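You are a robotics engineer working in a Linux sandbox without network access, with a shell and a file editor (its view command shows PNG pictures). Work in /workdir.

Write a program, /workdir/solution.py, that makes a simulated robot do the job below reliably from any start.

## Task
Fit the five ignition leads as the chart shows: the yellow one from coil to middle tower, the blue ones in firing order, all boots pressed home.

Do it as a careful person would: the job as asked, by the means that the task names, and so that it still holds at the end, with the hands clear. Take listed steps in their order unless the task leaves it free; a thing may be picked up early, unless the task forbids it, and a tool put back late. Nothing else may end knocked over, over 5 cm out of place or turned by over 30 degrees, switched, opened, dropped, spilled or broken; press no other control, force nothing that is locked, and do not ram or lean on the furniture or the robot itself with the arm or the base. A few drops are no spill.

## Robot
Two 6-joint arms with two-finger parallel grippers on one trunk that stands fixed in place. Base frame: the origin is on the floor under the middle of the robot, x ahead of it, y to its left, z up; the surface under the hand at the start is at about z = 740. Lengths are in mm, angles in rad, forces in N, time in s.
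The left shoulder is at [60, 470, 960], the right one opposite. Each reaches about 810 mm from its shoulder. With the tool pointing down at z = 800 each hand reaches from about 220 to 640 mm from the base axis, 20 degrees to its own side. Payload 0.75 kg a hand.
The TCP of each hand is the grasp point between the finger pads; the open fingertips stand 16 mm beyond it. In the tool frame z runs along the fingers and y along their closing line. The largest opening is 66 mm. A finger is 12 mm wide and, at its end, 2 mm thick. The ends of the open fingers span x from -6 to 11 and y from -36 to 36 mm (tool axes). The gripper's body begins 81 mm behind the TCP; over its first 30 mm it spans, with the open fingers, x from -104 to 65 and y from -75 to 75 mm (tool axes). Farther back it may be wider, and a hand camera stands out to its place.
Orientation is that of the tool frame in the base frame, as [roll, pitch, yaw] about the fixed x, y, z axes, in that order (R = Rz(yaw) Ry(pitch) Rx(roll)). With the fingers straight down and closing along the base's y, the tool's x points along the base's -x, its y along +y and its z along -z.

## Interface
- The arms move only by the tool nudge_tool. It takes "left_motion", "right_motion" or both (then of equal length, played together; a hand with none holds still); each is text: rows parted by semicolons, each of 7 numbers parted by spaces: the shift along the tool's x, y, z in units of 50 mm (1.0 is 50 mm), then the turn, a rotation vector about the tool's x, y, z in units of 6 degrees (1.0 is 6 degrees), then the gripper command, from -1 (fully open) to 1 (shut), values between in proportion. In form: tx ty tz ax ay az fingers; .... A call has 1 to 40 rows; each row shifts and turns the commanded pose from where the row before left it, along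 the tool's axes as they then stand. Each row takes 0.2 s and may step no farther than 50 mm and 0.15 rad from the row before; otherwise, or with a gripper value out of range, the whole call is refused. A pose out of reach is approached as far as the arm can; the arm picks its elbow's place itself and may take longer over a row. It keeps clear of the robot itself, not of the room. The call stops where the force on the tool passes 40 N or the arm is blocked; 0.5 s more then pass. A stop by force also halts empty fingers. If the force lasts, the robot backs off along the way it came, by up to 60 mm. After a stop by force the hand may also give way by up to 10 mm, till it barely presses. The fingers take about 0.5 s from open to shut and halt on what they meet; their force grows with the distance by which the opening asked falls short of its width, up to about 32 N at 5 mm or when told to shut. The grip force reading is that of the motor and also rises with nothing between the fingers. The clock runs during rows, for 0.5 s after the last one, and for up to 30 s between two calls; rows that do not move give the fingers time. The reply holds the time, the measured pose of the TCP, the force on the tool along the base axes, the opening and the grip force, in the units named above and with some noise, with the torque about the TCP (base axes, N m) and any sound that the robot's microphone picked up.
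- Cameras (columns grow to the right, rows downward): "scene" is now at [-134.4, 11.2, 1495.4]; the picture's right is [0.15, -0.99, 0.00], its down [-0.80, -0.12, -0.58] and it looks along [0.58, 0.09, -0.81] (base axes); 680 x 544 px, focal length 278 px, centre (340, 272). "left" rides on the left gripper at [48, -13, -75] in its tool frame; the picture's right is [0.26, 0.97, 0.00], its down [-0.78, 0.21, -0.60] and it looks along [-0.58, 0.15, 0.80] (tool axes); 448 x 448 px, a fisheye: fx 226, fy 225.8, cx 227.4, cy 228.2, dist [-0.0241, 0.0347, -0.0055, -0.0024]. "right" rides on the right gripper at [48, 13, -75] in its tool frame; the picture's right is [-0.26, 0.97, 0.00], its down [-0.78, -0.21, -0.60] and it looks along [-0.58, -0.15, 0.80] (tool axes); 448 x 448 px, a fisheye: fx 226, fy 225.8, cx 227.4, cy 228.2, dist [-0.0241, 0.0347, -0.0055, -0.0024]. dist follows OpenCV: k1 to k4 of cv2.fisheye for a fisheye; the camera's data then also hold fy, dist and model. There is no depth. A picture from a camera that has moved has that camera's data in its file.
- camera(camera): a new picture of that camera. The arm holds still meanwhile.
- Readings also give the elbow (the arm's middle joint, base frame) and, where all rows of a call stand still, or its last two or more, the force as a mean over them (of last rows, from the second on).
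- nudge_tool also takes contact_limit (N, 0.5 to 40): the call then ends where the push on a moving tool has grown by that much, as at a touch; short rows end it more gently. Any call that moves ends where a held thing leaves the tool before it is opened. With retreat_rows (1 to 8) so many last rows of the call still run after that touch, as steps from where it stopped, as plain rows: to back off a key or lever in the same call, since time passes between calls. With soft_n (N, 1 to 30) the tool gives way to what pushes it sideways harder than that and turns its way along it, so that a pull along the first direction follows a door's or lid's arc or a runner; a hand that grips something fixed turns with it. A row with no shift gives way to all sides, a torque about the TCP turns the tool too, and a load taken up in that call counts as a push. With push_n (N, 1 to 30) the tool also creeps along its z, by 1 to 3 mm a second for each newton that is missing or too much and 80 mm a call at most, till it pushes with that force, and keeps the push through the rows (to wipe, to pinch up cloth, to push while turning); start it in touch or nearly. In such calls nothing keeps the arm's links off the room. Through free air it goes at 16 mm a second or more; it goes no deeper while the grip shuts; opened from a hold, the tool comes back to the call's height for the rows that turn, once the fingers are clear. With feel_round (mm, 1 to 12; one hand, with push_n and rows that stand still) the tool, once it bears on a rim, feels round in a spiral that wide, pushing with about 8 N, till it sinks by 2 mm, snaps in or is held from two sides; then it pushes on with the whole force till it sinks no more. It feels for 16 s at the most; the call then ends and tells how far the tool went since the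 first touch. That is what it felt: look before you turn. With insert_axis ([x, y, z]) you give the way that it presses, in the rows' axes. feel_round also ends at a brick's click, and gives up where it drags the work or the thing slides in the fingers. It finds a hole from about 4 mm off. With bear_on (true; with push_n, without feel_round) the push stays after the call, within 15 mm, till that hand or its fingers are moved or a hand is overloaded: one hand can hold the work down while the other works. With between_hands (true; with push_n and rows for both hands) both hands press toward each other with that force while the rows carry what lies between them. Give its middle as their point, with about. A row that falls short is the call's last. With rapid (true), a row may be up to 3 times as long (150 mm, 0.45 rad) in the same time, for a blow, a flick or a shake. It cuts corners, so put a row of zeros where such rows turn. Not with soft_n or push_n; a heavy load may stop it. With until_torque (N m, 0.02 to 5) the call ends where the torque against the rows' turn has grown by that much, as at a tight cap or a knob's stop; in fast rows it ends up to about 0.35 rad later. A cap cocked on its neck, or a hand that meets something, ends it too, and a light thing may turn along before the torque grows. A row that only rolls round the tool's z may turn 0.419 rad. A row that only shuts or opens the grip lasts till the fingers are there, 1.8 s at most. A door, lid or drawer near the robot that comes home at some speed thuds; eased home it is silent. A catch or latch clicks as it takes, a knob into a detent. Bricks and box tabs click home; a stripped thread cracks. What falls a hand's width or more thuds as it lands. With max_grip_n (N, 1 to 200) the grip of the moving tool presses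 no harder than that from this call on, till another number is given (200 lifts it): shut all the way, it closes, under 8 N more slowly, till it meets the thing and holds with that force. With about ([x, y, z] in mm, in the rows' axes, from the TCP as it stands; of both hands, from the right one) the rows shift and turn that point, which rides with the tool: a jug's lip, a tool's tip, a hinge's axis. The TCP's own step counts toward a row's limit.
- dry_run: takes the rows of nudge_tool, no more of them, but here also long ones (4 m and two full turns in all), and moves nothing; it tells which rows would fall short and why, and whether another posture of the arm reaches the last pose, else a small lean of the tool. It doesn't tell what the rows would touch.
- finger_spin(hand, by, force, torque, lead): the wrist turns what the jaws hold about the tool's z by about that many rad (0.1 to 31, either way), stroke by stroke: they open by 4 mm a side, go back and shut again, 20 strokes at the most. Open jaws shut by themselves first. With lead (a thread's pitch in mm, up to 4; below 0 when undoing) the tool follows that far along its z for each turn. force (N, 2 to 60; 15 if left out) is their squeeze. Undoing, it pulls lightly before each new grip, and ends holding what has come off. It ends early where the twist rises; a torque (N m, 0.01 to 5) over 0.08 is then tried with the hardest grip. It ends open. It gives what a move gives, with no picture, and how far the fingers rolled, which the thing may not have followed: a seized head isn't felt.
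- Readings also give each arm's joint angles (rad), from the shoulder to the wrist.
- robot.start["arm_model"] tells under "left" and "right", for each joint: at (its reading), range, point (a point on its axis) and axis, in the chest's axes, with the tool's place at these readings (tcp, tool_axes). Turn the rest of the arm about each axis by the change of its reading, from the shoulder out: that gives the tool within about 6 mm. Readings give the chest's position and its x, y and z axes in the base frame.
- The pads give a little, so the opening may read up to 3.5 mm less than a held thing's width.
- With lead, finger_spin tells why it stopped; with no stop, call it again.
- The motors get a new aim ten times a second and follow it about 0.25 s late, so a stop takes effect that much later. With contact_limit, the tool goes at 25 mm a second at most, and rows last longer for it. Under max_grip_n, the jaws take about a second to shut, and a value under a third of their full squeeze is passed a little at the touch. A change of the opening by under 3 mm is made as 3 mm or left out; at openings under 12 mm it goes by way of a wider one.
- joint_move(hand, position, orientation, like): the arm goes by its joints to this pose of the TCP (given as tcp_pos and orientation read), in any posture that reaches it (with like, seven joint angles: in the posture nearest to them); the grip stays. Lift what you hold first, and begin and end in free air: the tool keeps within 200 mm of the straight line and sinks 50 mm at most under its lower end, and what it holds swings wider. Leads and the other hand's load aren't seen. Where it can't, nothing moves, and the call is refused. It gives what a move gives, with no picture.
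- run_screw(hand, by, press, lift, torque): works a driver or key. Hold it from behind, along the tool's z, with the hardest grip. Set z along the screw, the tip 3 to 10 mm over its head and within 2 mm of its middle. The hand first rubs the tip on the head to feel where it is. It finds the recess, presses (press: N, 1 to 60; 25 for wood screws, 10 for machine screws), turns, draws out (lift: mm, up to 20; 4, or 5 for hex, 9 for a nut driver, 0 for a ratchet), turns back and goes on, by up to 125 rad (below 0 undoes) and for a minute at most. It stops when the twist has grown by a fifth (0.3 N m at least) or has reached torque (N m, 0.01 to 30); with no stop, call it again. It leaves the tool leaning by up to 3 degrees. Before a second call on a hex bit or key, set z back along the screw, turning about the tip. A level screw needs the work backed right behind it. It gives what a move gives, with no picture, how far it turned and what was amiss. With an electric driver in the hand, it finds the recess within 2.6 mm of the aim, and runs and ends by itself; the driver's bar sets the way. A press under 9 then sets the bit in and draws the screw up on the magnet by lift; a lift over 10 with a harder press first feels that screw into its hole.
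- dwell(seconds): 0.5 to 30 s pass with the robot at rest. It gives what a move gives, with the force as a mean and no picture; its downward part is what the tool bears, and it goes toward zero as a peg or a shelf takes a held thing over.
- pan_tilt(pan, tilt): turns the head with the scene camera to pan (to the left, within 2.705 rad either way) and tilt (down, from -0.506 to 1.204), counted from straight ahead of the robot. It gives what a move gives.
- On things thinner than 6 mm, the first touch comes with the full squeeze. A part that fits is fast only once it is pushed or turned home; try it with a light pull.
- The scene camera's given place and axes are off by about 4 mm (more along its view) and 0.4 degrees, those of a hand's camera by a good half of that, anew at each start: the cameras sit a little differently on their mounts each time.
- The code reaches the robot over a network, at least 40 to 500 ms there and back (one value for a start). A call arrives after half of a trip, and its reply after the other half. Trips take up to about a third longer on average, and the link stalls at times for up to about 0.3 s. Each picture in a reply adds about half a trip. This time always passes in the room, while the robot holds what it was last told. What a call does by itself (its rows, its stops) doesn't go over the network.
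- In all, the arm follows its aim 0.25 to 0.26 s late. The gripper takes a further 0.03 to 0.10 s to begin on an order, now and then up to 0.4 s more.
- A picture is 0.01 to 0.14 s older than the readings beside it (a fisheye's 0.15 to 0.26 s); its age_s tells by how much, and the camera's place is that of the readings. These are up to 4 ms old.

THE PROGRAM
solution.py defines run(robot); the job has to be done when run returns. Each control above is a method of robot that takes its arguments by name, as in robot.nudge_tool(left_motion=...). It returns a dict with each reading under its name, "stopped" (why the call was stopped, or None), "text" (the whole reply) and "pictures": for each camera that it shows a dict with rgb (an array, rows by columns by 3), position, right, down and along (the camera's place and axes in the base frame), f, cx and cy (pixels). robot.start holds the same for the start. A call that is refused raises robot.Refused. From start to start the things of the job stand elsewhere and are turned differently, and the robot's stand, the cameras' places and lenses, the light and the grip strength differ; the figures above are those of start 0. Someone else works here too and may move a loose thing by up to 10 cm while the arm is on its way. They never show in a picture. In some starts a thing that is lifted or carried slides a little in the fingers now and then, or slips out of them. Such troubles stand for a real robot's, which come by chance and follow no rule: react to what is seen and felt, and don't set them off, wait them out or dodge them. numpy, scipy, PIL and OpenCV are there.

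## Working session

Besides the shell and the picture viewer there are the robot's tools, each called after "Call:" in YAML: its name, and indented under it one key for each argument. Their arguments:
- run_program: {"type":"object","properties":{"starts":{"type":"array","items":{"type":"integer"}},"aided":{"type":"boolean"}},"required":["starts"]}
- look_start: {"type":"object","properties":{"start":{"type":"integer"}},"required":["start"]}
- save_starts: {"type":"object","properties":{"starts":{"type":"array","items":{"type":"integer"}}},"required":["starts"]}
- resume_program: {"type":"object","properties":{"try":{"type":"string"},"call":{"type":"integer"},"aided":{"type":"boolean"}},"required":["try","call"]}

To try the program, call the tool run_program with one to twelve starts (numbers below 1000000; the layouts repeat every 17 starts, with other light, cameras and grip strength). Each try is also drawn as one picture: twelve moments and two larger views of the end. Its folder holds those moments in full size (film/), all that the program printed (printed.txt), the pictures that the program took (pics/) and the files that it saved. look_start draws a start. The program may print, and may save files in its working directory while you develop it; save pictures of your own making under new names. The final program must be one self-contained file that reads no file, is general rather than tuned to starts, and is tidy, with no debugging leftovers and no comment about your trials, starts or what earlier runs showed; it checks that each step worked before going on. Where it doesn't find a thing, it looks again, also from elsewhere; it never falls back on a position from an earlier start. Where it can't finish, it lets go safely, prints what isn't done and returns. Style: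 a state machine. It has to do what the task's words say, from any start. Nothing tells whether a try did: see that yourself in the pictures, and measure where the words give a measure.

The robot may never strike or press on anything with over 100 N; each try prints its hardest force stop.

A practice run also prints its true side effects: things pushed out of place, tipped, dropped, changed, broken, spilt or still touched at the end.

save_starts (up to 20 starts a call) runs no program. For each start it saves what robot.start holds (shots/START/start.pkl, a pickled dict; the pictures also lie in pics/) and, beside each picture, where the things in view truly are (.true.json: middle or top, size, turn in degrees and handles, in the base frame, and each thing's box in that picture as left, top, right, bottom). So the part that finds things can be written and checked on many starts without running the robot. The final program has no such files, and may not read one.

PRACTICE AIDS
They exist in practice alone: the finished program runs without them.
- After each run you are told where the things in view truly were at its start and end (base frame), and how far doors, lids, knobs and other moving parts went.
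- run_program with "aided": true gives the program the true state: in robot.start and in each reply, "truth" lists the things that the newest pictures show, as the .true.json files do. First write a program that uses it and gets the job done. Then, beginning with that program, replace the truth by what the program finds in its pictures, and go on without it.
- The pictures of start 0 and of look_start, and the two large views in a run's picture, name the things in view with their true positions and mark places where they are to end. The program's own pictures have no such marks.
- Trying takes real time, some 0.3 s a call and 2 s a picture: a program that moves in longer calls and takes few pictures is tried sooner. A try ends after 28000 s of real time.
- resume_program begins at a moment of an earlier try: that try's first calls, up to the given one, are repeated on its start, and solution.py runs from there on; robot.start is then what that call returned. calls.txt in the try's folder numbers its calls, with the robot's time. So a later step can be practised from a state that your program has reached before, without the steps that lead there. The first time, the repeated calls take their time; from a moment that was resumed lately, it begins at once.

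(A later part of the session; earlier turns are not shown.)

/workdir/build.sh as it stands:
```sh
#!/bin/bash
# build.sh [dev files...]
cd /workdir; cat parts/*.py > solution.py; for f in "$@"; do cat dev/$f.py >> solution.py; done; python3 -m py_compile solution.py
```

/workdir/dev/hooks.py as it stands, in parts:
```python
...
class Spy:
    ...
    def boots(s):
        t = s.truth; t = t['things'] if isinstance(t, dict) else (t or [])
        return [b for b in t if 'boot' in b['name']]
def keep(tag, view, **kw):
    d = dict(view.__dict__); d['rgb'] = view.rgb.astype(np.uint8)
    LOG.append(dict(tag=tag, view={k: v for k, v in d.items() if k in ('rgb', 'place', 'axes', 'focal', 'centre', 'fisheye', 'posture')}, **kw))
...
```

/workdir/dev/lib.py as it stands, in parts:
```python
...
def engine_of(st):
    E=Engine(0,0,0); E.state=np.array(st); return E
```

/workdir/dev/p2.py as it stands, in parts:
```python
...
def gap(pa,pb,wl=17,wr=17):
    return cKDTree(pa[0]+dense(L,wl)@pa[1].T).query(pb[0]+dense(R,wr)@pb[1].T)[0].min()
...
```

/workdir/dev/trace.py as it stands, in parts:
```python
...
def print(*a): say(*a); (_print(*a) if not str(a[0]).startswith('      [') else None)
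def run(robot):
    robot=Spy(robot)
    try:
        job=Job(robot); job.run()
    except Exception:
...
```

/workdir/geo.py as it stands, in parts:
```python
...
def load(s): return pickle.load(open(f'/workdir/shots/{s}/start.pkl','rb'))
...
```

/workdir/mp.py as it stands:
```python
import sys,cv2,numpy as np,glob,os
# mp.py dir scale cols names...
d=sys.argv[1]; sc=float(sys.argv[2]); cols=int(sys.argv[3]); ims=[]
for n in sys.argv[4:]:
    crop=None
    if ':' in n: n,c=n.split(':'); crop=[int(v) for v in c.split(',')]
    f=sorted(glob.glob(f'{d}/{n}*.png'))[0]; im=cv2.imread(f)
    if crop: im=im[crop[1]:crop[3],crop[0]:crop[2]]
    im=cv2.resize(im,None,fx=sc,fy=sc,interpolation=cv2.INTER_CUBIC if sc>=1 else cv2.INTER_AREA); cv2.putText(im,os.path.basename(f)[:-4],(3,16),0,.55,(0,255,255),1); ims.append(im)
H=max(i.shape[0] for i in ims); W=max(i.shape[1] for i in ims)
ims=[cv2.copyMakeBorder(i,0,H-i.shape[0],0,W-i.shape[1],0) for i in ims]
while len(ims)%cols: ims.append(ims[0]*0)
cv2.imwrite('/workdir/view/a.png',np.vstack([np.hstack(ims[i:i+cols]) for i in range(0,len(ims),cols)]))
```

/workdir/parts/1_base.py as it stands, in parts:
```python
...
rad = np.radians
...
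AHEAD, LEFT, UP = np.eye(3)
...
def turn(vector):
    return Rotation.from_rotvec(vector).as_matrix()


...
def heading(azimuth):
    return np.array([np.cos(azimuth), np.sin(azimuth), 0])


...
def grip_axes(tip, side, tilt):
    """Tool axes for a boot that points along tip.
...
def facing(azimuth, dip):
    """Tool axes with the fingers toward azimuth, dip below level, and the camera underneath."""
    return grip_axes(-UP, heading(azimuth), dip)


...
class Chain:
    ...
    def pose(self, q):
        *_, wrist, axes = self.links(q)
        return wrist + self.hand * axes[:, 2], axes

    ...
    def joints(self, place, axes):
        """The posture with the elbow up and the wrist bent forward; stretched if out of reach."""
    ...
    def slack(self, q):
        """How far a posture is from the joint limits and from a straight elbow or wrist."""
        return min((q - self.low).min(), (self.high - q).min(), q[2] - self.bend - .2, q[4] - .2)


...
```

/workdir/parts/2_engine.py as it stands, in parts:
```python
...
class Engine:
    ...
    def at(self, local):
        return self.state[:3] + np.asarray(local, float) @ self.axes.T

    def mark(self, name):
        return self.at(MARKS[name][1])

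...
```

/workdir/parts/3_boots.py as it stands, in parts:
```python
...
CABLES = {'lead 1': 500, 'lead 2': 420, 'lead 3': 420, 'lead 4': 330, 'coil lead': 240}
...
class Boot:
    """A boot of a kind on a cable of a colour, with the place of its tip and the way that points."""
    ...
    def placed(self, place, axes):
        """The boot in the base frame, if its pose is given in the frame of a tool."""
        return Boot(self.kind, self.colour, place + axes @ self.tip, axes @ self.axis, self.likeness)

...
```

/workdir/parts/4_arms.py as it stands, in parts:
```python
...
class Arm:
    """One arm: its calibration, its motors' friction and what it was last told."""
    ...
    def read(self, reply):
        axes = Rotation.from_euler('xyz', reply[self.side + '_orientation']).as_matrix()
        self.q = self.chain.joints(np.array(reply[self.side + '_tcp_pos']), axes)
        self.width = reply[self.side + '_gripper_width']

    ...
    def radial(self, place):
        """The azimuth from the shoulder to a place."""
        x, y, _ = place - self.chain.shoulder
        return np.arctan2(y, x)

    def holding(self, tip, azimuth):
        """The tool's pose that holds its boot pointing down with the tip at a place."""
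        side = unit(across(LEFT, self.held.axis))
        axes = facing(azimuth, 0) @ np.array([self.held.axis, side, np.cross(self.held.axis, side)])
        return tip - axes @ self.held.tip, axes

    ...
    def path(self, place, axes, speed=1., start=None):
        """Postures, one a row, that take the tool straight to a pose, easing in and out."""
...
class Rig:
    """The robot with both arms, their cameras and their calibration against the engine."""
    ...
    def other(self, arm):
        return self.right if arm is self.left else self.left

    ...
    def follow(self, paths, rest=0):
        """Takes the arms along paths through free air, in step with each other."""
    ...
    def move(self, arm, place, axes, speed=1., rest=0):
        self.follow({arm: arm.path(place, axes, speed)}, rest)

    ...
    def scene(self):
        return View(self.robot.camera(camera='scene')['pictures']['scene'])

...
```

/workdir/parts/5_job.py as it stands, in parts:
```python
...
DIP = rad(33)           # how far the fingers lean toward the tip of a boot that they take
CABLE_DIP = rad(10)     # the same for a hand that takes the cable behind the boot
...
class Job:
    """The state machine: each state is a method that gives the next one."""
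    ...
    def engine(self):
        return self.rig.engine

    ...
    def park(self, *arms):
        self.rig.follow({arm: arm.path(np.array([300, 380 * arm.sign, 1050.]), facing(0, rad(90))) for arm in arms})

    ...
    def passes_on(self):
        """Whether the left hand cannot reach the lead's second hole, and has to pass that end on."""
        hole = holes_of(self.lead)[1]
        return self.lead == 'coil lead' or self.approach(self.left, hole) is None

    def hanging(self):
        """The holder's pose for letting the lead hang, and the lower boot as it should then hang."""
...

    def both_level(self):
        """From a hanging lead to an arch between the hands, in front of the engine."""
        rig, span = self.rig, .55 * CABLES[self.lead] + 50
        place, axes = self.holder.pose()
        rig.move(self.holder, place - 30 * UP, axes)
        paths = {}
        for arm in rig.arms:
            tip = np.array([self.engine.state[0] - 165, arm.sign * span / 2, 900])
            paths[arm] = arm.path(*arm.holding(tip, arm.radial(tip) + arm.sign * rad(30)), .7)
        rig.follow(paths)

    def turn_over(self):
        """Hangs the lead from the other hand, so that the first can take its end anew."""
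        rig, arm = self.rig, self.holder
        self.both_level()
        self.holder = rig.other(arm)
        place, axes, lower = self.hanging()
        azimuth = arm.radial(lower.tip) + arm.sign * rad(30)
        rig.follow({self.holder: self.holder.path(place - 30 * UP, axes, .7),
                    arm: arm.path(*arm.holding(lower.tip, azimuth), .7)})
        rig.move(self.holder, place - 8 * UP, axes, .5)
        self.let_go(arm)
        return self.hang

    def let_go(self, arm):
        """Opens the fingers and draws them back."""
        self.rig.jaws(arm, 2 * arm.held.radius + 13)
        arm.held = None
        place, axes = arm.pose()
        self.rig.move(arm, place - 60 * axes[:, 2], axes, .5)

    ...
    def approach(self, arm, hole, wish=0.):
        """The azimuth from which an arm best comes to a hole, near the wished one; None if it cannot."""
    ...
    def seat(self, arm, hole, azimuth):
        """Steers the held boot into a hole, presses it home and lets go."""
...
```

```bash
cd /workdir && cat dev/hooks.py dev/trace.py dev/lib.py dev/p2.py; ls runs/016_start0 runs/016_start0/film; tail -5 runs/016_start0/calls.txt | cut -c1-400
```

```text
# ======== development only
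import pickle, time
np.set_printoptions(precision=2, suppress=True, linewidth=220)
LOG = []
class Spy:
    def __init__(s, robot): s.r = robot; s.start = robot.start; s.Refused = robot.Refused; s.n = 0; s.truth = robot.start.get('truth'); s.t = 0
    def __getattr__(s, name):
        f = getattr(s.r, name)
        def call(**kw):
            r = f(**kw); s.n += 1; s.last = r if 't' in r else getattr(s, 'last', None); s.t = r.get('t', s.t)
            if name == 'camera': s.truth = r.get('truth')
            extra = [l for l in r['text'].split('\n') if not l.startswith(('left_', 'right_', 'chest', 'head', 't:', 'stops so')) and 'joints allow' not in l]
            if extra and name != 'camera': print('      [%d]' % s.n, extra)
            return r
        return call
    def boots(s):
        t = s.truth; t = t['things'] if isinstance(t, dict) else (t or [])
        return [b for b in t if 'boot' in b['name']]
def keep(tag, view, **kw):
    d = dict(view.__dict__); d['rgb'] = view.rgb.astype(np.uint8)
    LOG.append(dict(tag=tag, view={k: v for k, v in d.items() if k in ('rgb', 'place', 'axes', 'focal', 'centre', 'fisheye', 'posture')}, **kw))
def save(): pickle.dump(LOG, open('log.pkl', 'wb'))

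def truth_near(robot,p):
    B=robot.boots()
    if not B: return None
    b=min(B,key=lambda b:norm(np.array(b['centre'])-p)); return b['centre'],b['yaw'],b['tilt']
OUT=[]
def say(*a): OUT.append(' '.join(str(x) for x in a))
def wrap(cls,name,after=None,before=None):
    f=getattr(cls,name) if cls else globals()[name]
    def g(*a,**k):
        if before: before(*a,**k)
        r=f(*a,**k)
        if after: after(r,*a,**k)
        return r
    g.__name__=name
    if cls: setattr(cls,name,g)
    else: globals()[name]=g
def bk(b): return dict(tip=b.tip.copy(),axis=b.axis.copy(),kind=b.kind,colour=b.colour,likeness=b.likeness)
def pitch(b): return round(float(np.degrees(np.arctan2(b.axis[2],b.axis[0]))),1)
for n in ('survey choose pick hang catch turn_over carry seat_first pass_on seat_second recover unplug lay_down inspect give_up').split():
    if hasattr(Job,n): wrap(Job,n,before=lambda s,n=n: say('==',n,s.todo[:1],'call',s.robot.n,'t',s.robot.t))
wrap(Job,'choose',lambda r,s: r and r.__name__=='pick' and say('   chose',s.holder.side,s.target.kind,s.target.waist,round(np.degrees(s.pick_tilt(s.holder,s.target)))))
wrap(Job,'table_map',lambda r,s: keep('scene',r.view,boots=[bk(b) for b in r.boots],n=s.robot.n))
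wrap(None,'find_lying',lambda r,b,v,*a: (say('   lying',r.waist,round(r.likeness,2),'crowd',round(float(crowding(v[0],r)),2)),keep('lying',v[0],**bk(r))))
wrap(Job,'grip',lambda r,s,a,*x: say('   grip',a.side,a.width,a.held.waist,pitch(a.held)))
wrap(Rig,'look',lambda r,s,a: setattr(s,'lastview',r))
wrap(Job,'find_hanging',lambda r,s,a,b,*x: (say('   hung',r.waist-b.waist,r.axis,round(r.likeness,2),truth_near(s.robot,r.waist)),keep('hung',s.rig.lastview,**bk(r))))
wrap(Job,'gauge',lambda r,s,a,v: (say('   gauge',a.side,a.held.tip,pitch(a.held),round(a.held.likeness,2)),keep('held',v.from_tool(*a.pose(v.posture)),**bk(a.held))))
def _nudge(r,s,a,p,ax,force=(0,0,0)): say('      nudge miss',r-p,'F',-force[2],s.robot.last[a.side+'_contact_force'],'click' if s.clicked else '')
wrap(Rig,'nudge',_nudge)
def _seat0(s,a,h,az): s.now=h,az; say('   seat',h,round(np.degrees(az))); s.rig.clicked=False
wrap(Job,'seat',before=_seat0)
def _letgo(s,a):
    if getattr(s,'now',None) and s.now[0] in s.seated:
        h,az=s.now; s.now=None; d=a.boot().tip-s.engine.mark(h); say('   SEATED',h,a.side,'tip-hole along/side/z',about_z(-az)@d,'axis',about_z(-az)@a.boot().axis)
wrap(Job,'let_go',before=_letgo)
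_print=print
def print(*a): say(*a); (_print(*a) if not str(a[0]).startswith('      [') else None)
def run(robot):
    robot=Spy(robot)
    try:
        job=Job(robot); job.run()
    except Exception:
        import traceback; print(traceback.format_exc())
    keep('scene',job.rig.scene(),boots=[],n=robot.n)
    save(); open('trace.txt','w').write('\n'.join(OUT))
import sys; sys.path.insert(0,'/workdir')
import glob,pickle,time
exec(''.join(open(f).read() for f in sorted(glob.glob('/workdir/parts/*.py'))))
np.set_printoptions(precision=2,suppress=True,linewidth=220)
def asview(d):
    v=View.__new__(View); v.__dict__.update(d); v.rgb=d['rgb'].astype(np.float32); return v
def log(run):
    L=pickle.load(open(glob.glob(f'/workdir/runs/{run}*/log.pkl')[0],'rb'))
    for e in L:
        if 'view' in e: e['view']=asview(e['view'])
    return L
class Canvas:
    def __init__(s,v,k=2,at=None,half=(224,224),gain=1):
        s.v=v; s.k=k; c=np.array(v.rgb.shape[1::-1])/2 if at is None else v.pixels(np.array(at,float)); s.o=(c-half).astype(int)
        M=np.array([[k,0,-k*s.o[0]+(k-1)/2],[0,k,-k*s.o[1]+(k-1)/2]],float)
        s.im=cv2.warpAffine((255*(v.rgb/255)**(1/gain)).astype(np.uint8),M,(int(2*half[0]*k),int(2*half[1]*k)),flags=cv2.INTER_CUBIC)
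    def px(s,P): return ((s.v.pixels(np.array(P,float))-s.o+.5)*s.k).astype(int)
    def dot(s,P,col=(0,255,0),r=2):
        for u in s.px(P).reshape(-1,2): cv2.circle(s.im,tuple(map(int,u)),r,col,-1)
    def line(s,a,b,col=(0,255,0)): cv2.polylines(s.im,[s.px(np.linspace(a,b,8))],False,col)
    def text(s,t): cv2.putText(s.im,t,(3,14),0,.45,(0,0,0),3); cv2.putText(s.im,t,(3,14),0,.45,(255,255,0),1)
def sheet(ims,cols,name='a'):
    ims=[getattr(i,'im',i) for i in ims]; H=max(i.shape[0] for i in ims); W=max(i.shape[1] for i in ims)
    ims=[cv2.copyMakeBorder(i,0,H-i.shape[0],0,W-i.shape[1],0) for i in ims]
    while len(ims)%cols: ims.append(ims[0]*0)
    cv2.imwrite(f'/workdir/view/{name}.png',np.vstack([np.hstack(ims[i:i+cols]) for i in range(0,len(ims),cols)])[...,::-1])
def data(s): return log(f'013_start{s}/'[:-1] if s<9 else f'014_start{s}')
def engine_of(st):
    E=Engine(0,0,0); E.state=np.array(st); return E
from lib import *
from scipy.spatial import cKDTree
st=pickle.load(open('/workdir/shots/0/start.pkl','rb'))
L,R=Arm('left',st),Arm('right',st)
def box(x,y,z,n=12): return grid(*[np.linspace(a,b,int(abs(b-a)/n)+2) for a,b in (x,y,z)])
def dense(a,w=17):
    P=[box((-25,25),(-75,75),(-81,-111)),box((53,77),(-13*a.sign-12,-13*a.sign+12),(-68,-92)),box((-108,-65),(-23,23),(-92,-116)),box((-65,0),(-15,15),(-100,-125)),box((-30,30),(-30,30),(-111,-215),20)]
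    for z,x,y in ((16,6,2),(0,7,7),(-18,9,13),(-35,10,18),(-50,14,22),(-65,18,25)): P.append(grid([-x,x],[-w/2-y,-w/2,w/2,w/2+y],[z]))
    return np.concatenate(P)
def gap(pa,pb,wl=17,wr=17):
    return cKDTree(pa[0]+dense(L,wl)@pa[1].T).query(pb[0]+dense(R,wr)@pb[1].T)[0].min()
def J(a,p,ax): q=a.joints(np.array(p,float),ax); return '%s %.2f'%(np.degrees(q).round().astype(int),a.chain.slack(q))
if __name__=='__main__':
  spot=np.array([365,-50,895.]); res=[]
  for azr in (0,15,30):
   for up in (45,32,15,0):
    for roll in (-30,0,30,60):
      AR=grip_axes(UP,heading(rad(azr)),rad(up)); AR=turn(heading(rad(azr))*rad(-roll))@AR
      ax=AR@[np.cos(rad(32)),0,np.sin(rad(32))]; pr=spot+(240-22-30)*UP+ax*53-AR@[1,0,10]
      qr=R.joints(pr,AR)
      if R.chain.slack(qr)<.25 or qr[3]>0: continue
      for azl in (-45,-35,-20):
        for dip in (0,10,20,33):
          AL=facing(rad(azl),rad(dip)); pl=spot-AL@[2,0,3]; ql=L.joints(pl,AL)
          if L.chain.slack(ql)<.25 or ql[3]>0: continue
          res.append((min(gap((pl-k*heading(rad(azl)),AL),(pr,AR),40) for k in (0,35,70)),azr,up,roll,azl,dip,J(R,pr,AR),J(L,pl,AL)))
  res.sort(reverse=True)
  for r in res[:8]: print(r)
  for dip in (0,10,20,33): print([r for r in res if r[3]==0 and r[5]==dip][0])
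runs/016_start0:
calls.txt
film
film.png
log.pkl
pics
printed.txt
solution.py
trace.txt

runs/016_start0/film:
00_0s.png
01_11s.png
02_29s.png
03_45s.png
04_60s.png
05_65s.png
06_82s.png
07_96s.png
08_108s.png
09_121s.png
10_138s.png
11_139s.png
55 122.2 s nudge_tool
56 131.0 s nudge_tool
57 134.6 s nudge_tool
58 138.2 s nudge_tool
59 138.4 s camera
```

```bash
cd /workdir && python3 mp.py runs/016_start0/film 1 2 08_108s 09_121s 10_138s 11_139s && python3 -c "
from PIL import Image; print(Image.open('view/a.png').size)"
```

```text
(1280, 800)
```

View /workdir/view/a.png

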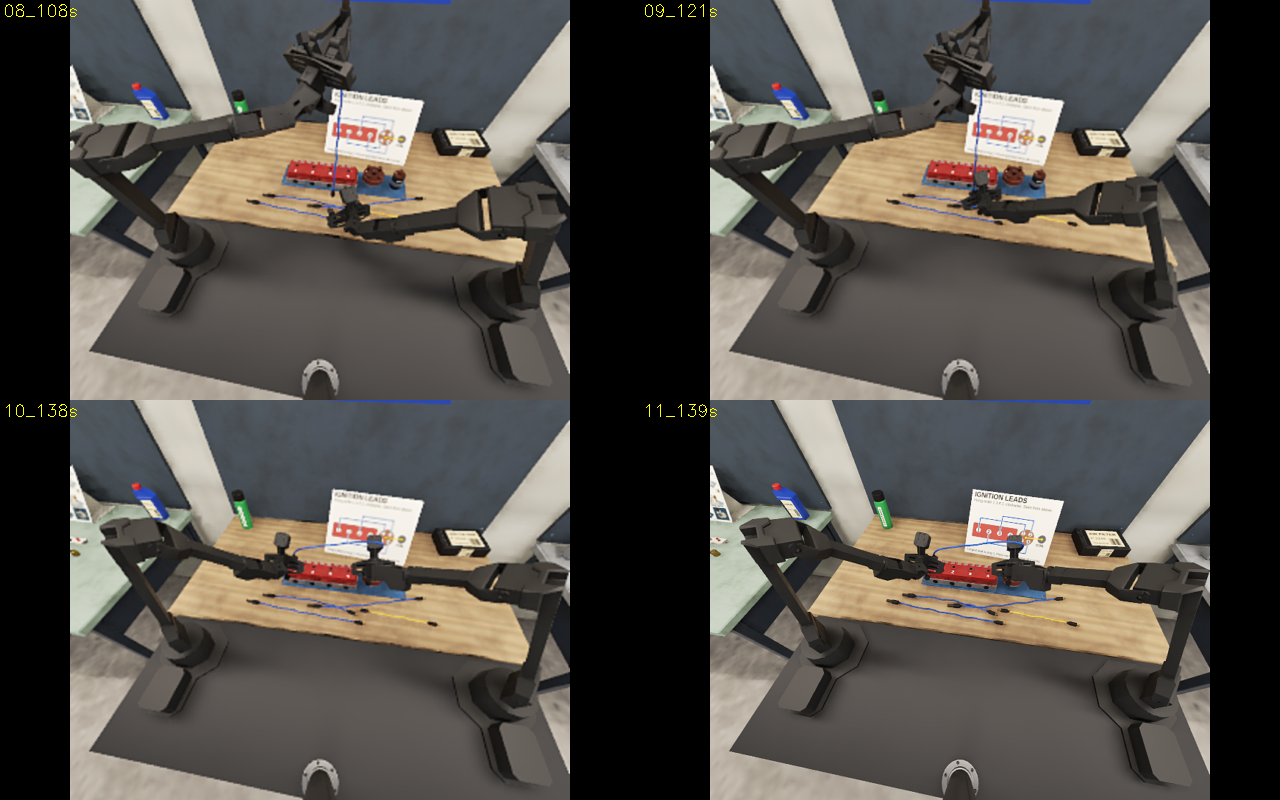

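```bash
cd /workdir && ls runs/016_start0/pics | tail -8; cat > dev/d1.py <<'E'
from lib import *
st=pickle.load(open('/workdir/shots/0/start.pkl','rb'))
L,R=Arm('left',st),Arm('right',st)
E=engine_of([525,-131,0,0])
class J(Job):
    def __init__(s): s.rig=type('r',(),{})(); s.rig.engine=E
j=J()
az=j.approach(L,'plug 1'); print(np.degrees(az), np.degrees(j.approach(R,'tower 1')))
L.held=Boot('plug','blue',[3.8+43*np.cos(.53),0,8+43*np.sin(.53)],[np.cos(.53),0,np.sin(.53)])
tip=np.array([360,162,900.]); p,a=L.holding(tip,L.radial(tip)+rad(30)); L.q=L.joints(p,a)
for q in L.path(*L.holding(E.mark('plug 1')+(-40,45,45),az),.7): print(np.degrees(q).round(), L.pose(q)[0])
E
cd dev && python3 d1.py
```

```text
059_right.json
059_right.png
061_right.json
061_right.png
063_right.json
063_right.png
078_scene.json
078_scene.png
0.0 0.0
[ 63.   3. 131. -93.  40. 123.] [358.68 166.27 949.3 ]
[ 61.   3. 131. -94.  39. 124.] [365.61 172.12 947.25]
[ 59.   3. 131. -95.  39. 124.] [376.01 180.89 944.17]
[ 57.   4. 131. -97.  38. 126.] [389.88 192.58 940.08]
[ 54.   5. 131. -98.  38. 127.] [403.75 204.27 935.98]
[  51.    6.  130. -100.   37.  128.] [417.61 215.98 931.87]
[  48.    7.  130. -102.   37.  129.] [431.49 227.66 927.78]
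[  46.    9.  129. -103.   36.  130.] [445.35 239.35 923.68]
[  43.   10.  128. -105.   36.  132.] [459.22 251.06 919.57]
[  41.   11.  127. -106.   35.  132.] [469.62 259.83 916.5 ]
[  40.   12.  127. -107.   35.  133.] [476.56 265.66 914.45]
[  39.   12.  127. -108.   35.  133.] [480.02 268.6  913.42]
```

View /workdir/runs/016_start0/film.png

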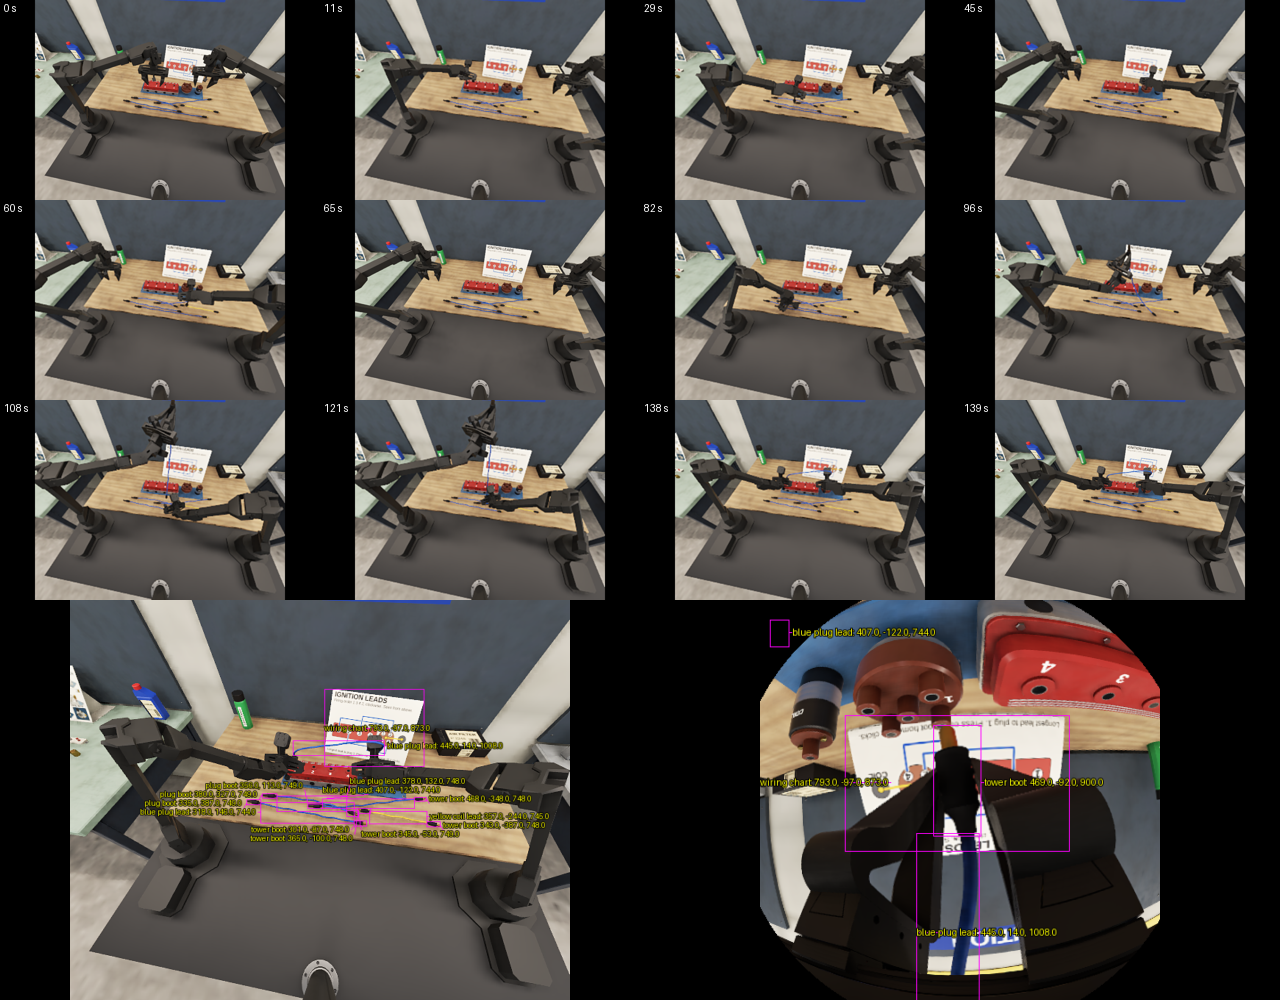

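```bash
cd /workdir && python3 mp.py runs/016_start0/pics 5 1 078_scene:260,140,500,270
```

```text
(no output)
```

View /workdir/view/a.png

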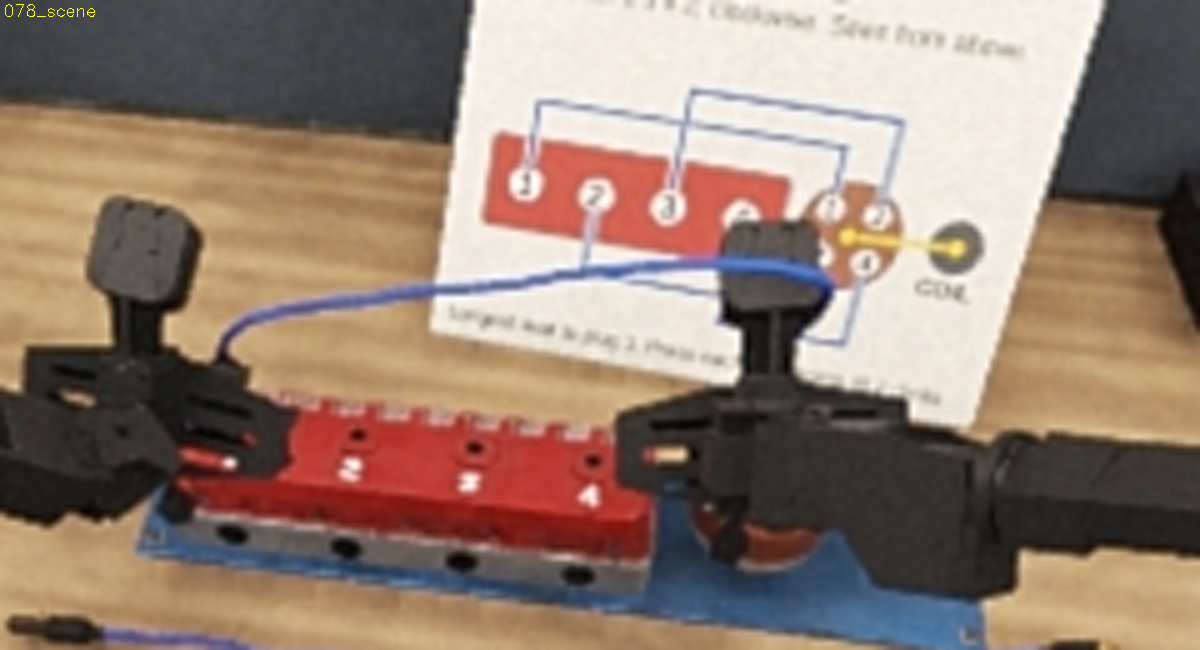

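```bash
cd /workdir && cat > dev/d2.py <<'E'
from lib import *
st=pickle.load(open('/workdir/shots/0/start.pkl','rb'))
L,R=Arm('left',st),Arm('right',st)
E=engine_of([525,-131,0,0])
class J(Job):
    def __init__(s): s.rig=type('r',(),{})(); s.rig.engine=E; s.todo=['lead 1']
j=J()
def held(kind):
    b=Boot(kind,'blue',[0,0,0],[np.cos(.53),0,np.sin(.53)]); b.tip=b.tip-b.waist+[2,0,8]; return b
for H,O in ((L,R),(R,L)):
  H.held=held('plug' if H is L else 'tower'); j.holder=H
  p,a,lower=j.hanging(); H.q=H.joints(p-30*UP,a)
  tip=np.array([360,162*H.sign,900.])
  for q in H.path(*H.holding(tip,H.radial(tip)+H.sign*rad(30)),.7)[::3]:
    b=H.held.placed(*H.pose(q)); print(np.degrees(q).round(), b.at(b.length).round(), b.axis)
  print()
E
cd dev && python3 d2.py; cat x4.py | tail -30
```

```text
        import traceback; print(traceback.format_exc())
    save()
def job(robot,rig):
    rig.follow({a:a.path(*PARK(a)) for a in rig.arms})
    v=rig.scene(); rig.engine=E=Engine.find(v); seen=Engine(0,0,0); seen.state=E.state.copy()
    survey(rig)
    Rz=about_z(E.state[3]-seen.state[3]); c=np.array([0,150,0.]); v.place=E.at(c)+Rz@(v.place-seen.at(c)); v.axes=Rz@v.axes
    M=TableMap(v,E); lead='lead 1'
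    boot=[b for c,b in M.ends_of(lead,list(CABLES)) if c>.5 and b.kind=='tower'][0]
    A,B=rig.right,rig.left
    pick(rig,A,boot,rad(32))
    spot=np.array([E.state[0]-165,0,870.]); top=spot+(CABLES[lead]+52+66-43)*UP
    p,R=holding(A,top,UP,rad(15)); rig.move(A,p-150*UP,R); rig.move(A,p,R,.25); keep('scene',rig.scene())
    az=rad(-20); RB=facing(az,rad(33)); rig.move(B,spot-70*heading(az)+20*UP,RB)
    hung=Boot('plug','blue',spot-43*UP,-UP); g=np.arange(-40,41,2.5)
    for k in range(5):
        v=rig.look(B); b=hung.search([v],grid(g,g,np.arange(-25,26,2.5)),[-UP]); l0=b.likeness
        b=b.fit([v],[(0,n,b.tip@n,30) for n in (AHEAD,LEFT)]); print('hung',round(l0,2),round(b.likeness,2),b.waist-spot,b.axis,robot.t,truth_near(robot,b.waist)); keep('hung',v,tip=b.tip,axis=b.axis,kind='plug',colour='blue'); robot.dwell(seconds=2)
    rig.move(B,b.waist-RB@[2,0,5]-35*heading(az),RB,.6,rest=1); v2=rig.look(B); b2=b.fit([v2]); b=b.fit([v,v2]); print('near',b2.waist-spot,b.waist-spot,b.axis,b.likeness); keep('hung',v2,tip=b.tip,axis=b.axis,kind='plug',colour='blue')
    rig.settle(B,b.waist-RB@[2,0,5],RB,1.); v=rig.look(B); keep('hung',v,tip=b.tip,axis=b.axis,kind='plug',colour='blue')
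    rig.jaws(B,0); print('width',B.width); B.held=b.relative_to(*B.pose()); print(B.held.waist,B.held.axis)
    rig.move(A,p-30*UP,R)
    holes={A:'tower 1',B:'plug 1'}; azs={A:rad(-10),B:rad(0)}
    rig.follow({a:a.path(*holding(a,E.mark(holes[a])+[-110,0,70],-UP,azs[a]),.7) for a in (A,B)},rest=1); keep('scene',rig.scene())
    for h in (70,40,15):
        rig.follow({a:a.path(*holding(a,E.mark(holes[a])+[0,0,h],-UP,azs[a]),.7) for a in (A,B)},rest=1)
        for a in (A,B):
            v=rig.look(a); keep('held',in_tool(a,v),tip=a.held.tip,axis=a.held.axis,kind=a.held.kind,colour='blue')
            print(h,a.side,[(round(l,2),pl-E.mark(holes[a])) for l,pl in E.spots(v,holes[a],5)[:1]])
    keep('scene',rig.scene())Traceback (most recent call last):
  File "/workdir/dev/d2.py", line 12, in <module>
    p,a,lower=j.hanging(); H.q=H.joints(p-30*UP,a)
              ~~~~~~~~~^^
  File "<string>", line 990, in hanging
AttributeError: 'J' object has no attribute 'right'
```

```bash
cd /workdir/dev && sed -i "s/s.todo=\['lead 1'\]/s.todo=['lead 1']; s.left,s.right=L,R/" d2.py && python3 d2.py
```

```text
[  66.    2.   92. -139.   50.  -50.] [ 358.   46. 1330.] [-0.03  0.03  1.  ]
[  67.   -0.   96. -137.   50.  -43.] [ 356.   50. 1313.] [0.08 0.1  0.99]
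[  67.   -2.  100. -134.   49.  -33.] [ 353.   54. 1290.] [0.23 0.19 0.95]
[  67.   -3.  104. -132.   49.  -22.] [ 350.   59. 1268.] [0.38 0.28 0.88]
[  67.   -5.  107. -129.   48.  -12.] [ 348.   64. 1247.] [0.52 0.35 0.78]
[  67.   -6.  111. -126.   47.   -2.] [ 346.   69. 1226.] [0.64 0.41 0.65]
[  67.   -7.  114. -124.   47.    8.] [ 344.   75. 1205.] [0.74 0.46 0.5 ]
[  67.   -7.  116. -121.   46.   18.] [ 343.   81. 1185.] [0.81 0.5  0.32]
[  67.   -7.  119. -118.   46.   28.] [ 342.   87. 1165.] [0.84 0.52 0.13]
[  67.   -8.  121. -116.   45.   38.] [ 342.   93. 1146.] [ 0.84  0.53 -0.06]
[  67.   -7.  123. -113.   44.   48.] [ 343.  100. 1126.] [ 0.81  0.53 -0.25]
[  66.   -7.  125. -110.   44.   58.] [ 344.  107. 1106.] [ 0.75  0.51 -0.42]
[  66.   -6.  127. -108.   43.   68.] [ 346.  115. 1086.] [ 0.66  0.47 -0.58]
[  66.   -5.  128. -105.   43.   78.] [ 349.  123. 1065.] [ 0.55  0.42 -0.72]
[  65.   -4.  129. -102.   42.   88.] [ 351.  131. 1044.] [ 0.42  0.35 -0.83]
[  65.   -2.  130. -100.   41.   98.] [ 354.  139. 1022.] [ 0.29  0.27 -0.92]
[ 65.  -1. 131. -97.  41. 108.] [ 357.  148. 1000.] [ 0.17  0.17 -0.97]
[ 64.   1. 131. -94.  40. 118.] [359. 157. 977.] [ 0.05  0.06 -1.  ]
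[ 64.   3. 131. -93.  40. 123.] [360. 162. 966.] [ 0. -0. -1.]

[  66.    1.   90. -138.   48.  -52.] [ 358.  -46. 1344.] [-0.03 -0.03  1.  ]
[  67.   -0.   93. -136.   48.  -45.] [ 356.  -50. 1325.] [ 0.08 -0.1   0.99]
[  67.   -2.   98. -134.   47.  -34.] [ 353.  -54. 1301.] [ 0.23 -0.19  0.95]
[  67.   -4.  102. -131.   47.  -24.] [ 350.  -59. 1278.] [ 0.38 -0.27  0.88]
[  67.   -5.  106. -129.   46.  -13.] [ 348.  -64. 1255.] [ 0.52 -0.34  0.78]
[  67.   -6.  110. -126.   46.   -3.] [ 345.  -69. 1232.] [ 0.64 -0.4   0.65]
[  67.   -7.  113. -124.   46.    8.] [ 344.  -75. 1210.] [ 0.74 -0.45  0.5 ]
[  67.   -8.  116. -122.   45.   18.] [ 342.  -81. 1189.] [ 0.81 -0.49  0.32]
[  67.   -8.  119. -119.   45.   28.] [ 342.  -87. 1167.] [ 0.85 -0.51  0.13]
[  66.   -8.  121. -117.   44.   39.] [ 342.  -93. 1146.] [ 0.85 -0.52 -0.06]
[  66.   -7.  124. -114.   44.   49.] [ 343. -100. 1125.] [ 0.82 -0.52 -0.25]
[  66.   -7.  126. -112.   43.   60.] [ 344. -107. 1103.] [ 0.76 -0.5  -0.42]
[  66.   -6.  127. -110.   43.   70.] [ 346. -115. 1081.] [ 0.66 -0.46 -0.59]
[  66.   -5.  129. -107.   42.   81.] [ 349. -123. 1059.] [ 0.55 -0.41 -0.72]
[  65.   -3.  130. -105.   42.   91.] [ 351. -131. 1036.] [ 0.42 -0.35 -0.84]
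[  65.   -1.  131. -102.   41.  102.] [ 354. -139. 1013.] [ 0.29 -0.27 -0.92]
[  64.    1.  132. -100.   41.  112.] [ 357. -148.  989.] [ 0.17 -0.17 -0.97]
[ 64.   3. 132. -98.  40. 123.] [ 359. -157.  964.] [ 0.05 -0.06 -1.  ]
[ 64.   5. 132. -97.  40. 128.] [ 360. -162.  952.] [ 0.  0. -1.]
```

```bash
cd /workdir
python3 - <<'E'
import re
p='parts/5_job.py'; s=open(p).read()
a=s.index('    def both_level(self):'); b=s.index('    def let_go(self, arm):')
s=s[:a]+'''    def bow(self, share):
        """Postures of both arms with the lead bent evenly: 0 is hanging from the holder, 1 is an arch."""
        upper, lower = self.holder, self.rig.other(self.holder)
        length, bend = CABLES[self.lead], np.pi * share
        chord = (length - 6) * np.sinc(share / 2) + 30 * share ** 2
        way = upper.sign * LEFT
        foot = self.hanging()[2].at(lower.held.length)
        foot = foot + share * (np.array([foot[0], 0, 950]) - (length / np.pi + 15) * way - foot)
        head = foot + chord * (np.sin(bend / 2) * way + np.cos(bend / 2) * UP)
        postures = {}
        for arm, root, axis in ((lower, foot, -UP), (upper, head, np.sin(bend) * way + np.cos(bend) * UP)):
            outward = arm.radial(root) + arm.sign * rad(30)
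            axes = grip_axes(axis, AHEAD, DIP)
            axes = turn(axis * outward * np.clip(1.5 * axis[2], -1, 1)) @ axes
            postures[arm] = arm.joints(root - axes @ arm.held.at(arm.held.length), axes)
        return postures

    def bend_lead(self, start, end):
        """Bends the lead in one plane, so that no slack can swing round a gripper."""
        steps = (1 - np.cos(np.linspace(0, np.pi, 81)[1:])) / 2
        first, bows = self.bow(start), [self.bow(start + (end - start) * step) for step in steps]
        self.rig.follow({arm: [bow[arm] + (1 - step) * (arm.q - first[arm]) for step, bow in zip(steps, bows)]
                         for arm in self.rig.arms})

    def turn_over(self):
        """Hangs the lead from the other hand, so that the first can take its end anew."""
        arm = self.holder
        self.bend_lead(0, 1)
        self.holder = self.rig.other(arm)
        self.bend_lead(1, 0)
        self.let_go(arm)
        return self.hang

'''+s[b:]
s=s.replace("        self.both_level()\n        if self.passes_on():","        self.bend_lead(0, 1)\n        if self.passes_on():")
open(p,'w').write(s)
E
cat > dev/d2.py <<'E'
from p2 import *
class J(Job):
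    def __init__(s): s.rig=Rig.__new__(Rig); s.rig.left,s.rig.right=L,R; s.left,s.right=L,R
j=J()
def held(kind):
    b=Boot(kind,'blue',[0,0,0],[np.cos(.53),0,np.sin(.53)]); b.tip=b.tip-b.waist+[2,0,8]; return b
for ex in (516,569):
 j.rig.engine=engine_of([ex,-131,0,0])
 for lead in ('lead 1','lead 4','coil lead'):
  j.todo=[lead]
  for H,O in ((L,R),(R,L)):
    L.held=held('plug' if lead!='coil lead' else 'tower'); R.held=held('tower'); j.holder=H
    B=[j.bow(t) for t in np.linspace(0,1,21)]
    print(ex,lead,H.side,'slack',[round(min(a.chain.slack(b[a]) for b in B),2) for a in (H,O)],'gap',round(min(gap(L.pose(b[L]),R.pose(b[R])) for b in B)),'maxstep',np.degrees(np.abs(np.diff([b[H] for b in B],axis=0)).max(0)).round())
    if ex==516 and lead=='lead 1' and H is L:
      for b in B[::2]: print('   ',np.degrees(b[H]).round(),H.pose(b[H])[0].round(),np.degrees(b[O]).round())
E
cd dev; python3 d2.py
```

```text
516 lead 1 left slack [np.float64(0.41), np.float64(0.39)] gap 220 maxstep [ 1.  5.  4. 14.  9. 21.]
    [  69.    3.   86. -133.   51.  -61.] [ 345.   48. 1373.] [ 72.  38.  96. -94.  34. 120.]
    [  69.    0.   92. -133.   68.  -47.] [ 345.  108. 1372.] [ 71.  34. 101. -96.  34. 123.]
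    [  69.   -1.   96. -127.   83.  -35.] [ 345.  163. 1355.] [ 70.  31. 105. -97.  35. 125.]
    [  70.   -2.   97. -117.   95.  -23.] [ 344.  211. 1324.] [ 70.  27. 110. -98.  35. 126.]
    [  70.   -3.   98. -102.  102.  -10.] [ 344.  248. 1280.] [ 69.  24. 114. -98.  36. 127.]
    [ 69.  -5. 103. -88. 102.   8.] [ 344.  272. 1226.] [ 68.  20. 118. -98.  36. 128.]
    [ 68.  -8. 109. -77.  97.  27.] [ 344.  282. 1165.] [ 68.  16. 122. -98.  37. 128.]
    [ 67.  -9. 116. -68.  86.  46.] [ 344.  275. 1103.] [ 67.  13. 125. -97.  37. 128.]
    [ 66.  -9. 123. -64.  71.  65.] [ 344.  254. 1041.] [ 66.   9. 128. -96.  38. 127.]
    [ 65.  -5. 129. -69.  53.  87.] [344. 219. 983.] [ 65.   6. 131. -94.  38. 126.]
    [ 64.   2. 134. -92.  39. 124.] [345. 172. 933.] [ 64.   2. 134. -92.  39. 124.]
516 lead 1 right slack [np.float64(0.41), np.float64(0.39)] gap 220 maxstep [ 1.  5.  4. 14.  9. 21.]
516 lead 4 left slack [np.float64(0.3), np.float64(0.39)] gap 50 maxstep [ 1.  3.  4. 13.  8. 20.]
516 lead 4 right slack [np.float64(0.3), np.float64(0.39)] gap 50 maxstep [ 1.  3.  4. 14.  8. 20.]
516 coil lead left slack [np.float64(0.24), np.float64(0.39)] gap 1 maxstep [ 1.  3.  4. 13.  9. 19.]
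516 coil lead right slack [np.float64(0.24), np.float64(0.39)] gap 1 maxstep [ 1.  3.  4. 13.  9. 19.]
569 lead 1 left slack [np.float64(0.45), np.float64(0.38)] gap 218 maxstep [ 1.  4.  3. 12.  8. 19.]
569 lead 1 right slack [np.float64(0.45), np.float64(0.38)] gap 218 maxstep [ 1.  4.  4. 12.  8. 19.]
569 lead 4 left slack [np.float64(0.42), np.float64(0.38)] gap 51 maxstep [ 1.  2.  3. 11.  8. 18.]
569 lead 4 right slack [np.float64(0.42), np.float64(0.38)] gap 51 maxstep [ 1.  2.  3. 12.  8. 18.]
569 coil lead left slack [np.float64(0.35), np.float64(0.38)] gap 1 maxstep [ 1.  3.  3. 11.  8. 17.]
569 coil lead right slack [np.float64(0.35), np.float64(0.38)] gap 1 maxstep [ 1.  3.  3. 11.  8. 17.]
```

```bash
cd /workdir/dev && cat > d3.py <<'E'
from p2 import *
class J(Job):
    def __init__(s): s.rig=Rig.__new__(Rig); s.rig.left,s.rig.right=L,R; s.left,s.right=L,R
j=J()
def held(kind,cable=False):
    t=rad(10 if cable else 31)
    b=Boot(kind,'blue',[0,0,0],[np.cos(t),0,np.sin(t)]); b.tip=b.tip-(b.at(b.length+28) if cable else b.waist-[2,0,8]); return b
for ex in (516,569):
 j.rig.engine=engine_of([ex,-131,0,0])
 for lead in ('lead 4','coil lead'):
  j.todo=[lead]
  for H,O,cab in ((L,R,0),(R,L,0),(R,L,1)):
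    L.held=held('plug' if lead!='coil lead' else 'tower',cab); R.held=held('tower'); j.holder=H
    B=[j.bow(t) for t in np.linspace(0,1,11)]
    p,a,lower=j.hanging(); az=O.radial(lower.tip)+O.sign*rad(30); ax=facing(az,CABLE_DIP if cab else DIP); pl=lower.at(lower.length+28) if cab else lower.waist-ax@[2,0,5]
    g0=gap((p,a),(pl,ax)) if H is L else gap((pl,ax),(p,a))
    print(ex,lead,H.side,cab,'catch',round(g0),[round(gap(L.pose(b[L]),R.pose(b[R]))) for b in B])
E
python3 d3.py
```

```text
516 lead 4 left 0 catch 58 [50, 53, 58, 64, 74, 90, 113, 140, 139, 137, 138]
516 lead 4 right 0 catch 58 [50, 53, 58, 64, 74, 90, 113, 140, 139, 137, 138]
516 lead 4 right 1 catch 52 [13, 15, 22, 34, 50, 67, 90, 120, 127, 132, 138]
516 coil lead left 0 catch 1 [1, 1, 3, 1, 1, 13, 38, 70, 78, 81, 87]
516 coil lead right 0 catch 1 [1, 1, 3, 1, 1, 13, 38, 70, 78, 81, 87]
516 coil lead right 1 catch 29 [2, 4, 4, 2, 2, 13, 31, 58, 71, 79, 89]
569 lead 4 left 0 catch 58 [51, 52, 56, 62, 71, 87, 108, 127, 127, 124, 125]
569 lead 4 right 0 catch 58 [51, 52, 56, 62, 71, 87, 108, 127, 127, 124, 125]
569 lead 4 right 1 catch 50 [13, 14, 20, 32, 48, 65, 88, 110, 115, 120, 126]
569 coil lead left 0 catch 4 [4, 1, 2, 2, 3, 11, 33, 62, 65, 68, 74]
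569 coil lead right 0 catch 4 [4, 1, 2, 2, 3, 11, 33, 62, 65, 68, 74]
569 coil lead right 1 catch 21 [2, 2, 3, 1, 2, 11, 28, 52, 60, 67, 75]
```

```bash
cd /workdir && cat > dev/x5.py <<'E'

def catch(self):
    rig,arm=self.rig,self.holder
    keep('scene',rig.scene(),boots=[])
    def lean(tip,az,flop,tilt):
        p,a=arm.holding(tip,az); R=turn(np.cross(UP,heading(flop))*tilt); return tip+R@(p-tip),R@a
    tip=self.engine.at((-150,-90,930))
    rig.move(arm,*lean(tip+150*UP,rad(10),rad(90),rad(90)),.5); keep('scene',rig.scene(),boots=[])
    rig.move(arm,*lean(tip,rad(10),rad(100),rad(30)),.5); keep('scene',rig.scene(),boots=[])
    az=self.approach(arm,'coil',rad(70)); m=self.engine.mark('coil')
    rig.move(arm,*lean(m+(-40,0,70),az,rad(160),rad(25)),.4); keep('scene',rig.scene(),boots=[])
    self.robot.dwell(seconds=2); keep('scene',rig.scene(),boots=[])
    self.seat(arm,'coil',az); keep('scene',rig.scene(),boots=[])
    self.park(arm)
    for k in range(3):
        keep('scene',rig.scene(),boots=[]); print([(b['name'],b['centre'],b['yaw'],b['tilt']) for b in self.robot.boots() if b['tilt']<80 or b['centre'][2]>760]); self.robot.dwell(seconds=5)
Job.catch=catch
ORDER=('coil lead','lead 1','lead 2','lead 3','lead 4')
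_pt=Job.pick_tilt
Job.pick_tilt=lambda s,a,b: _pt(s,a,b) if a is s.right else None
E
./build.sh hooks trace x5
```

```text
(no output)
```

Call:
run_program:
  starts: [0]
  aided: true

```text
start 0: the program ran to its end; ended at 99 s after 42 calls; force stops 0; side effects: ig lead5 a is still touched; picture: runs/017_start0/film.png
truly, at the start (base frame, mm): blue plug lead middle [287.0, -14.0, 744.0]; plug boot middle [293.0, 267.0, 749.0], turned 179.0 degrees; tower boot middle [282.0, -288.0, 748.0], turned 179.0 degrees; blue plug lead middle [318.0, 146.0, 744.0]; plug boot middle [335.0, 387.0, 749.0], turned 176.0 degrees; tower boot middle [301.0, -87.0, 748.0], turned 176.0 degrees; blue plug lead middle [407.0, -122.0, 744.0]; plug boot middle [356.0, 113.0, 749.0], turned -174.0 degrees; tower boot middle [468.0, -348.0, 748.0], turned -166.0 degrees; blue plug lead middle [377.0, 132.0, 748.0]; plug boot middle [380.0, 327.0, 749.0], turned -178.0 degrees; tower boot middle [345.0, -53.0, 749.0], turned -7.0 degrees; yellow coil lead middle [357.0, -244.0, 745.0]; tower boot middle [365.0, -100.0, 748.0], turned 178.0 degrees; tower boot middle [343.0, -387.0, 748.0], turned 173.0 degrees
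truly, at the end (base frame, mm): blue plug lead middle [287.0, -14.0, 744.0]; plug boot middle [293.0, 267.0, 749.0], turned 179.0 degrees; blue plug lead middle [318.0, 146.0, 744.0]; plug boot middle [335.0, 387.0, 749.0], turned 176.0 degrees; tower boot middle [301.0, -87.0, 748.0], turned 176.0 degrees; blue plug lead middle [407.0, -122.0, 744.0]; plug boot middle [356.0, 113.0, 749.0], turned -174.0 degrees; tower boot middle [468.0, -348.0, 748.0], turned -166.0 degrees; blue plug lead middle [377.0, 132.0, 748.0]; plug boot middle [380.0, 327.0, 749.0], turned -178.0 degrees; tower boot middle [345.0, -53.0, 749.0], turned -7.0 degrees; yellow coil lead middle [406.0, -36.0, 836.0]; tower boot middle [361.0, -59.0, 942.0], turned -177.0 degrees; wiring chart middle [793.0, -97.0, 873.0], turned -96.0 degrees
hang: an arm fell short
```

```bash
cd /workdir && cat runs/017_start0/trace.txt; python3 mp.py runs/017_start0/film 1 2 $(ls runs/017_start0/film | tail -4 | sed 's/.png//')
```

```text
== survey ['coil lead'] call 0 t 0
== choose ['coil lead'] call 24 t 63.3
   chose right tower [ 368.   -103.    748.96] 32
== pick ['coil lead'] call 26 t 64.2
   lying [ 364.72 -100.71  747.42] 0.8 crowd 0.0
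   lying [ 365.09 -100.45  747.11] 0.89 crowd 0.0
      nudge miss [-0.75 -0.42 -0.33] F 0 [-0.7, 0.7, 4.4] 
      nudge miss [ 0.25 -0.74  0.37] F 0 [-7.9, -6.1, 6.4] 
      nudge miss [ 0.65 -0.36  0.76] F 0 [-6.3, -7.1, 6.9] 
      nudge miss [0.76 0.08 2.44] F 0 [-7.7, -9.2, 9.2] 
   grip right 14.7 [ 0.35  0.16 10.69] 30.4
== hang ['coil lead'] call 39 t 86.9
      [41] ["right hand out of reach, approached as far as the arm can: row 14 (row 14: the arm would meet the robot's body; short by 3.0 mm and 0.087 rad)"]
hang: an arm fell short
```

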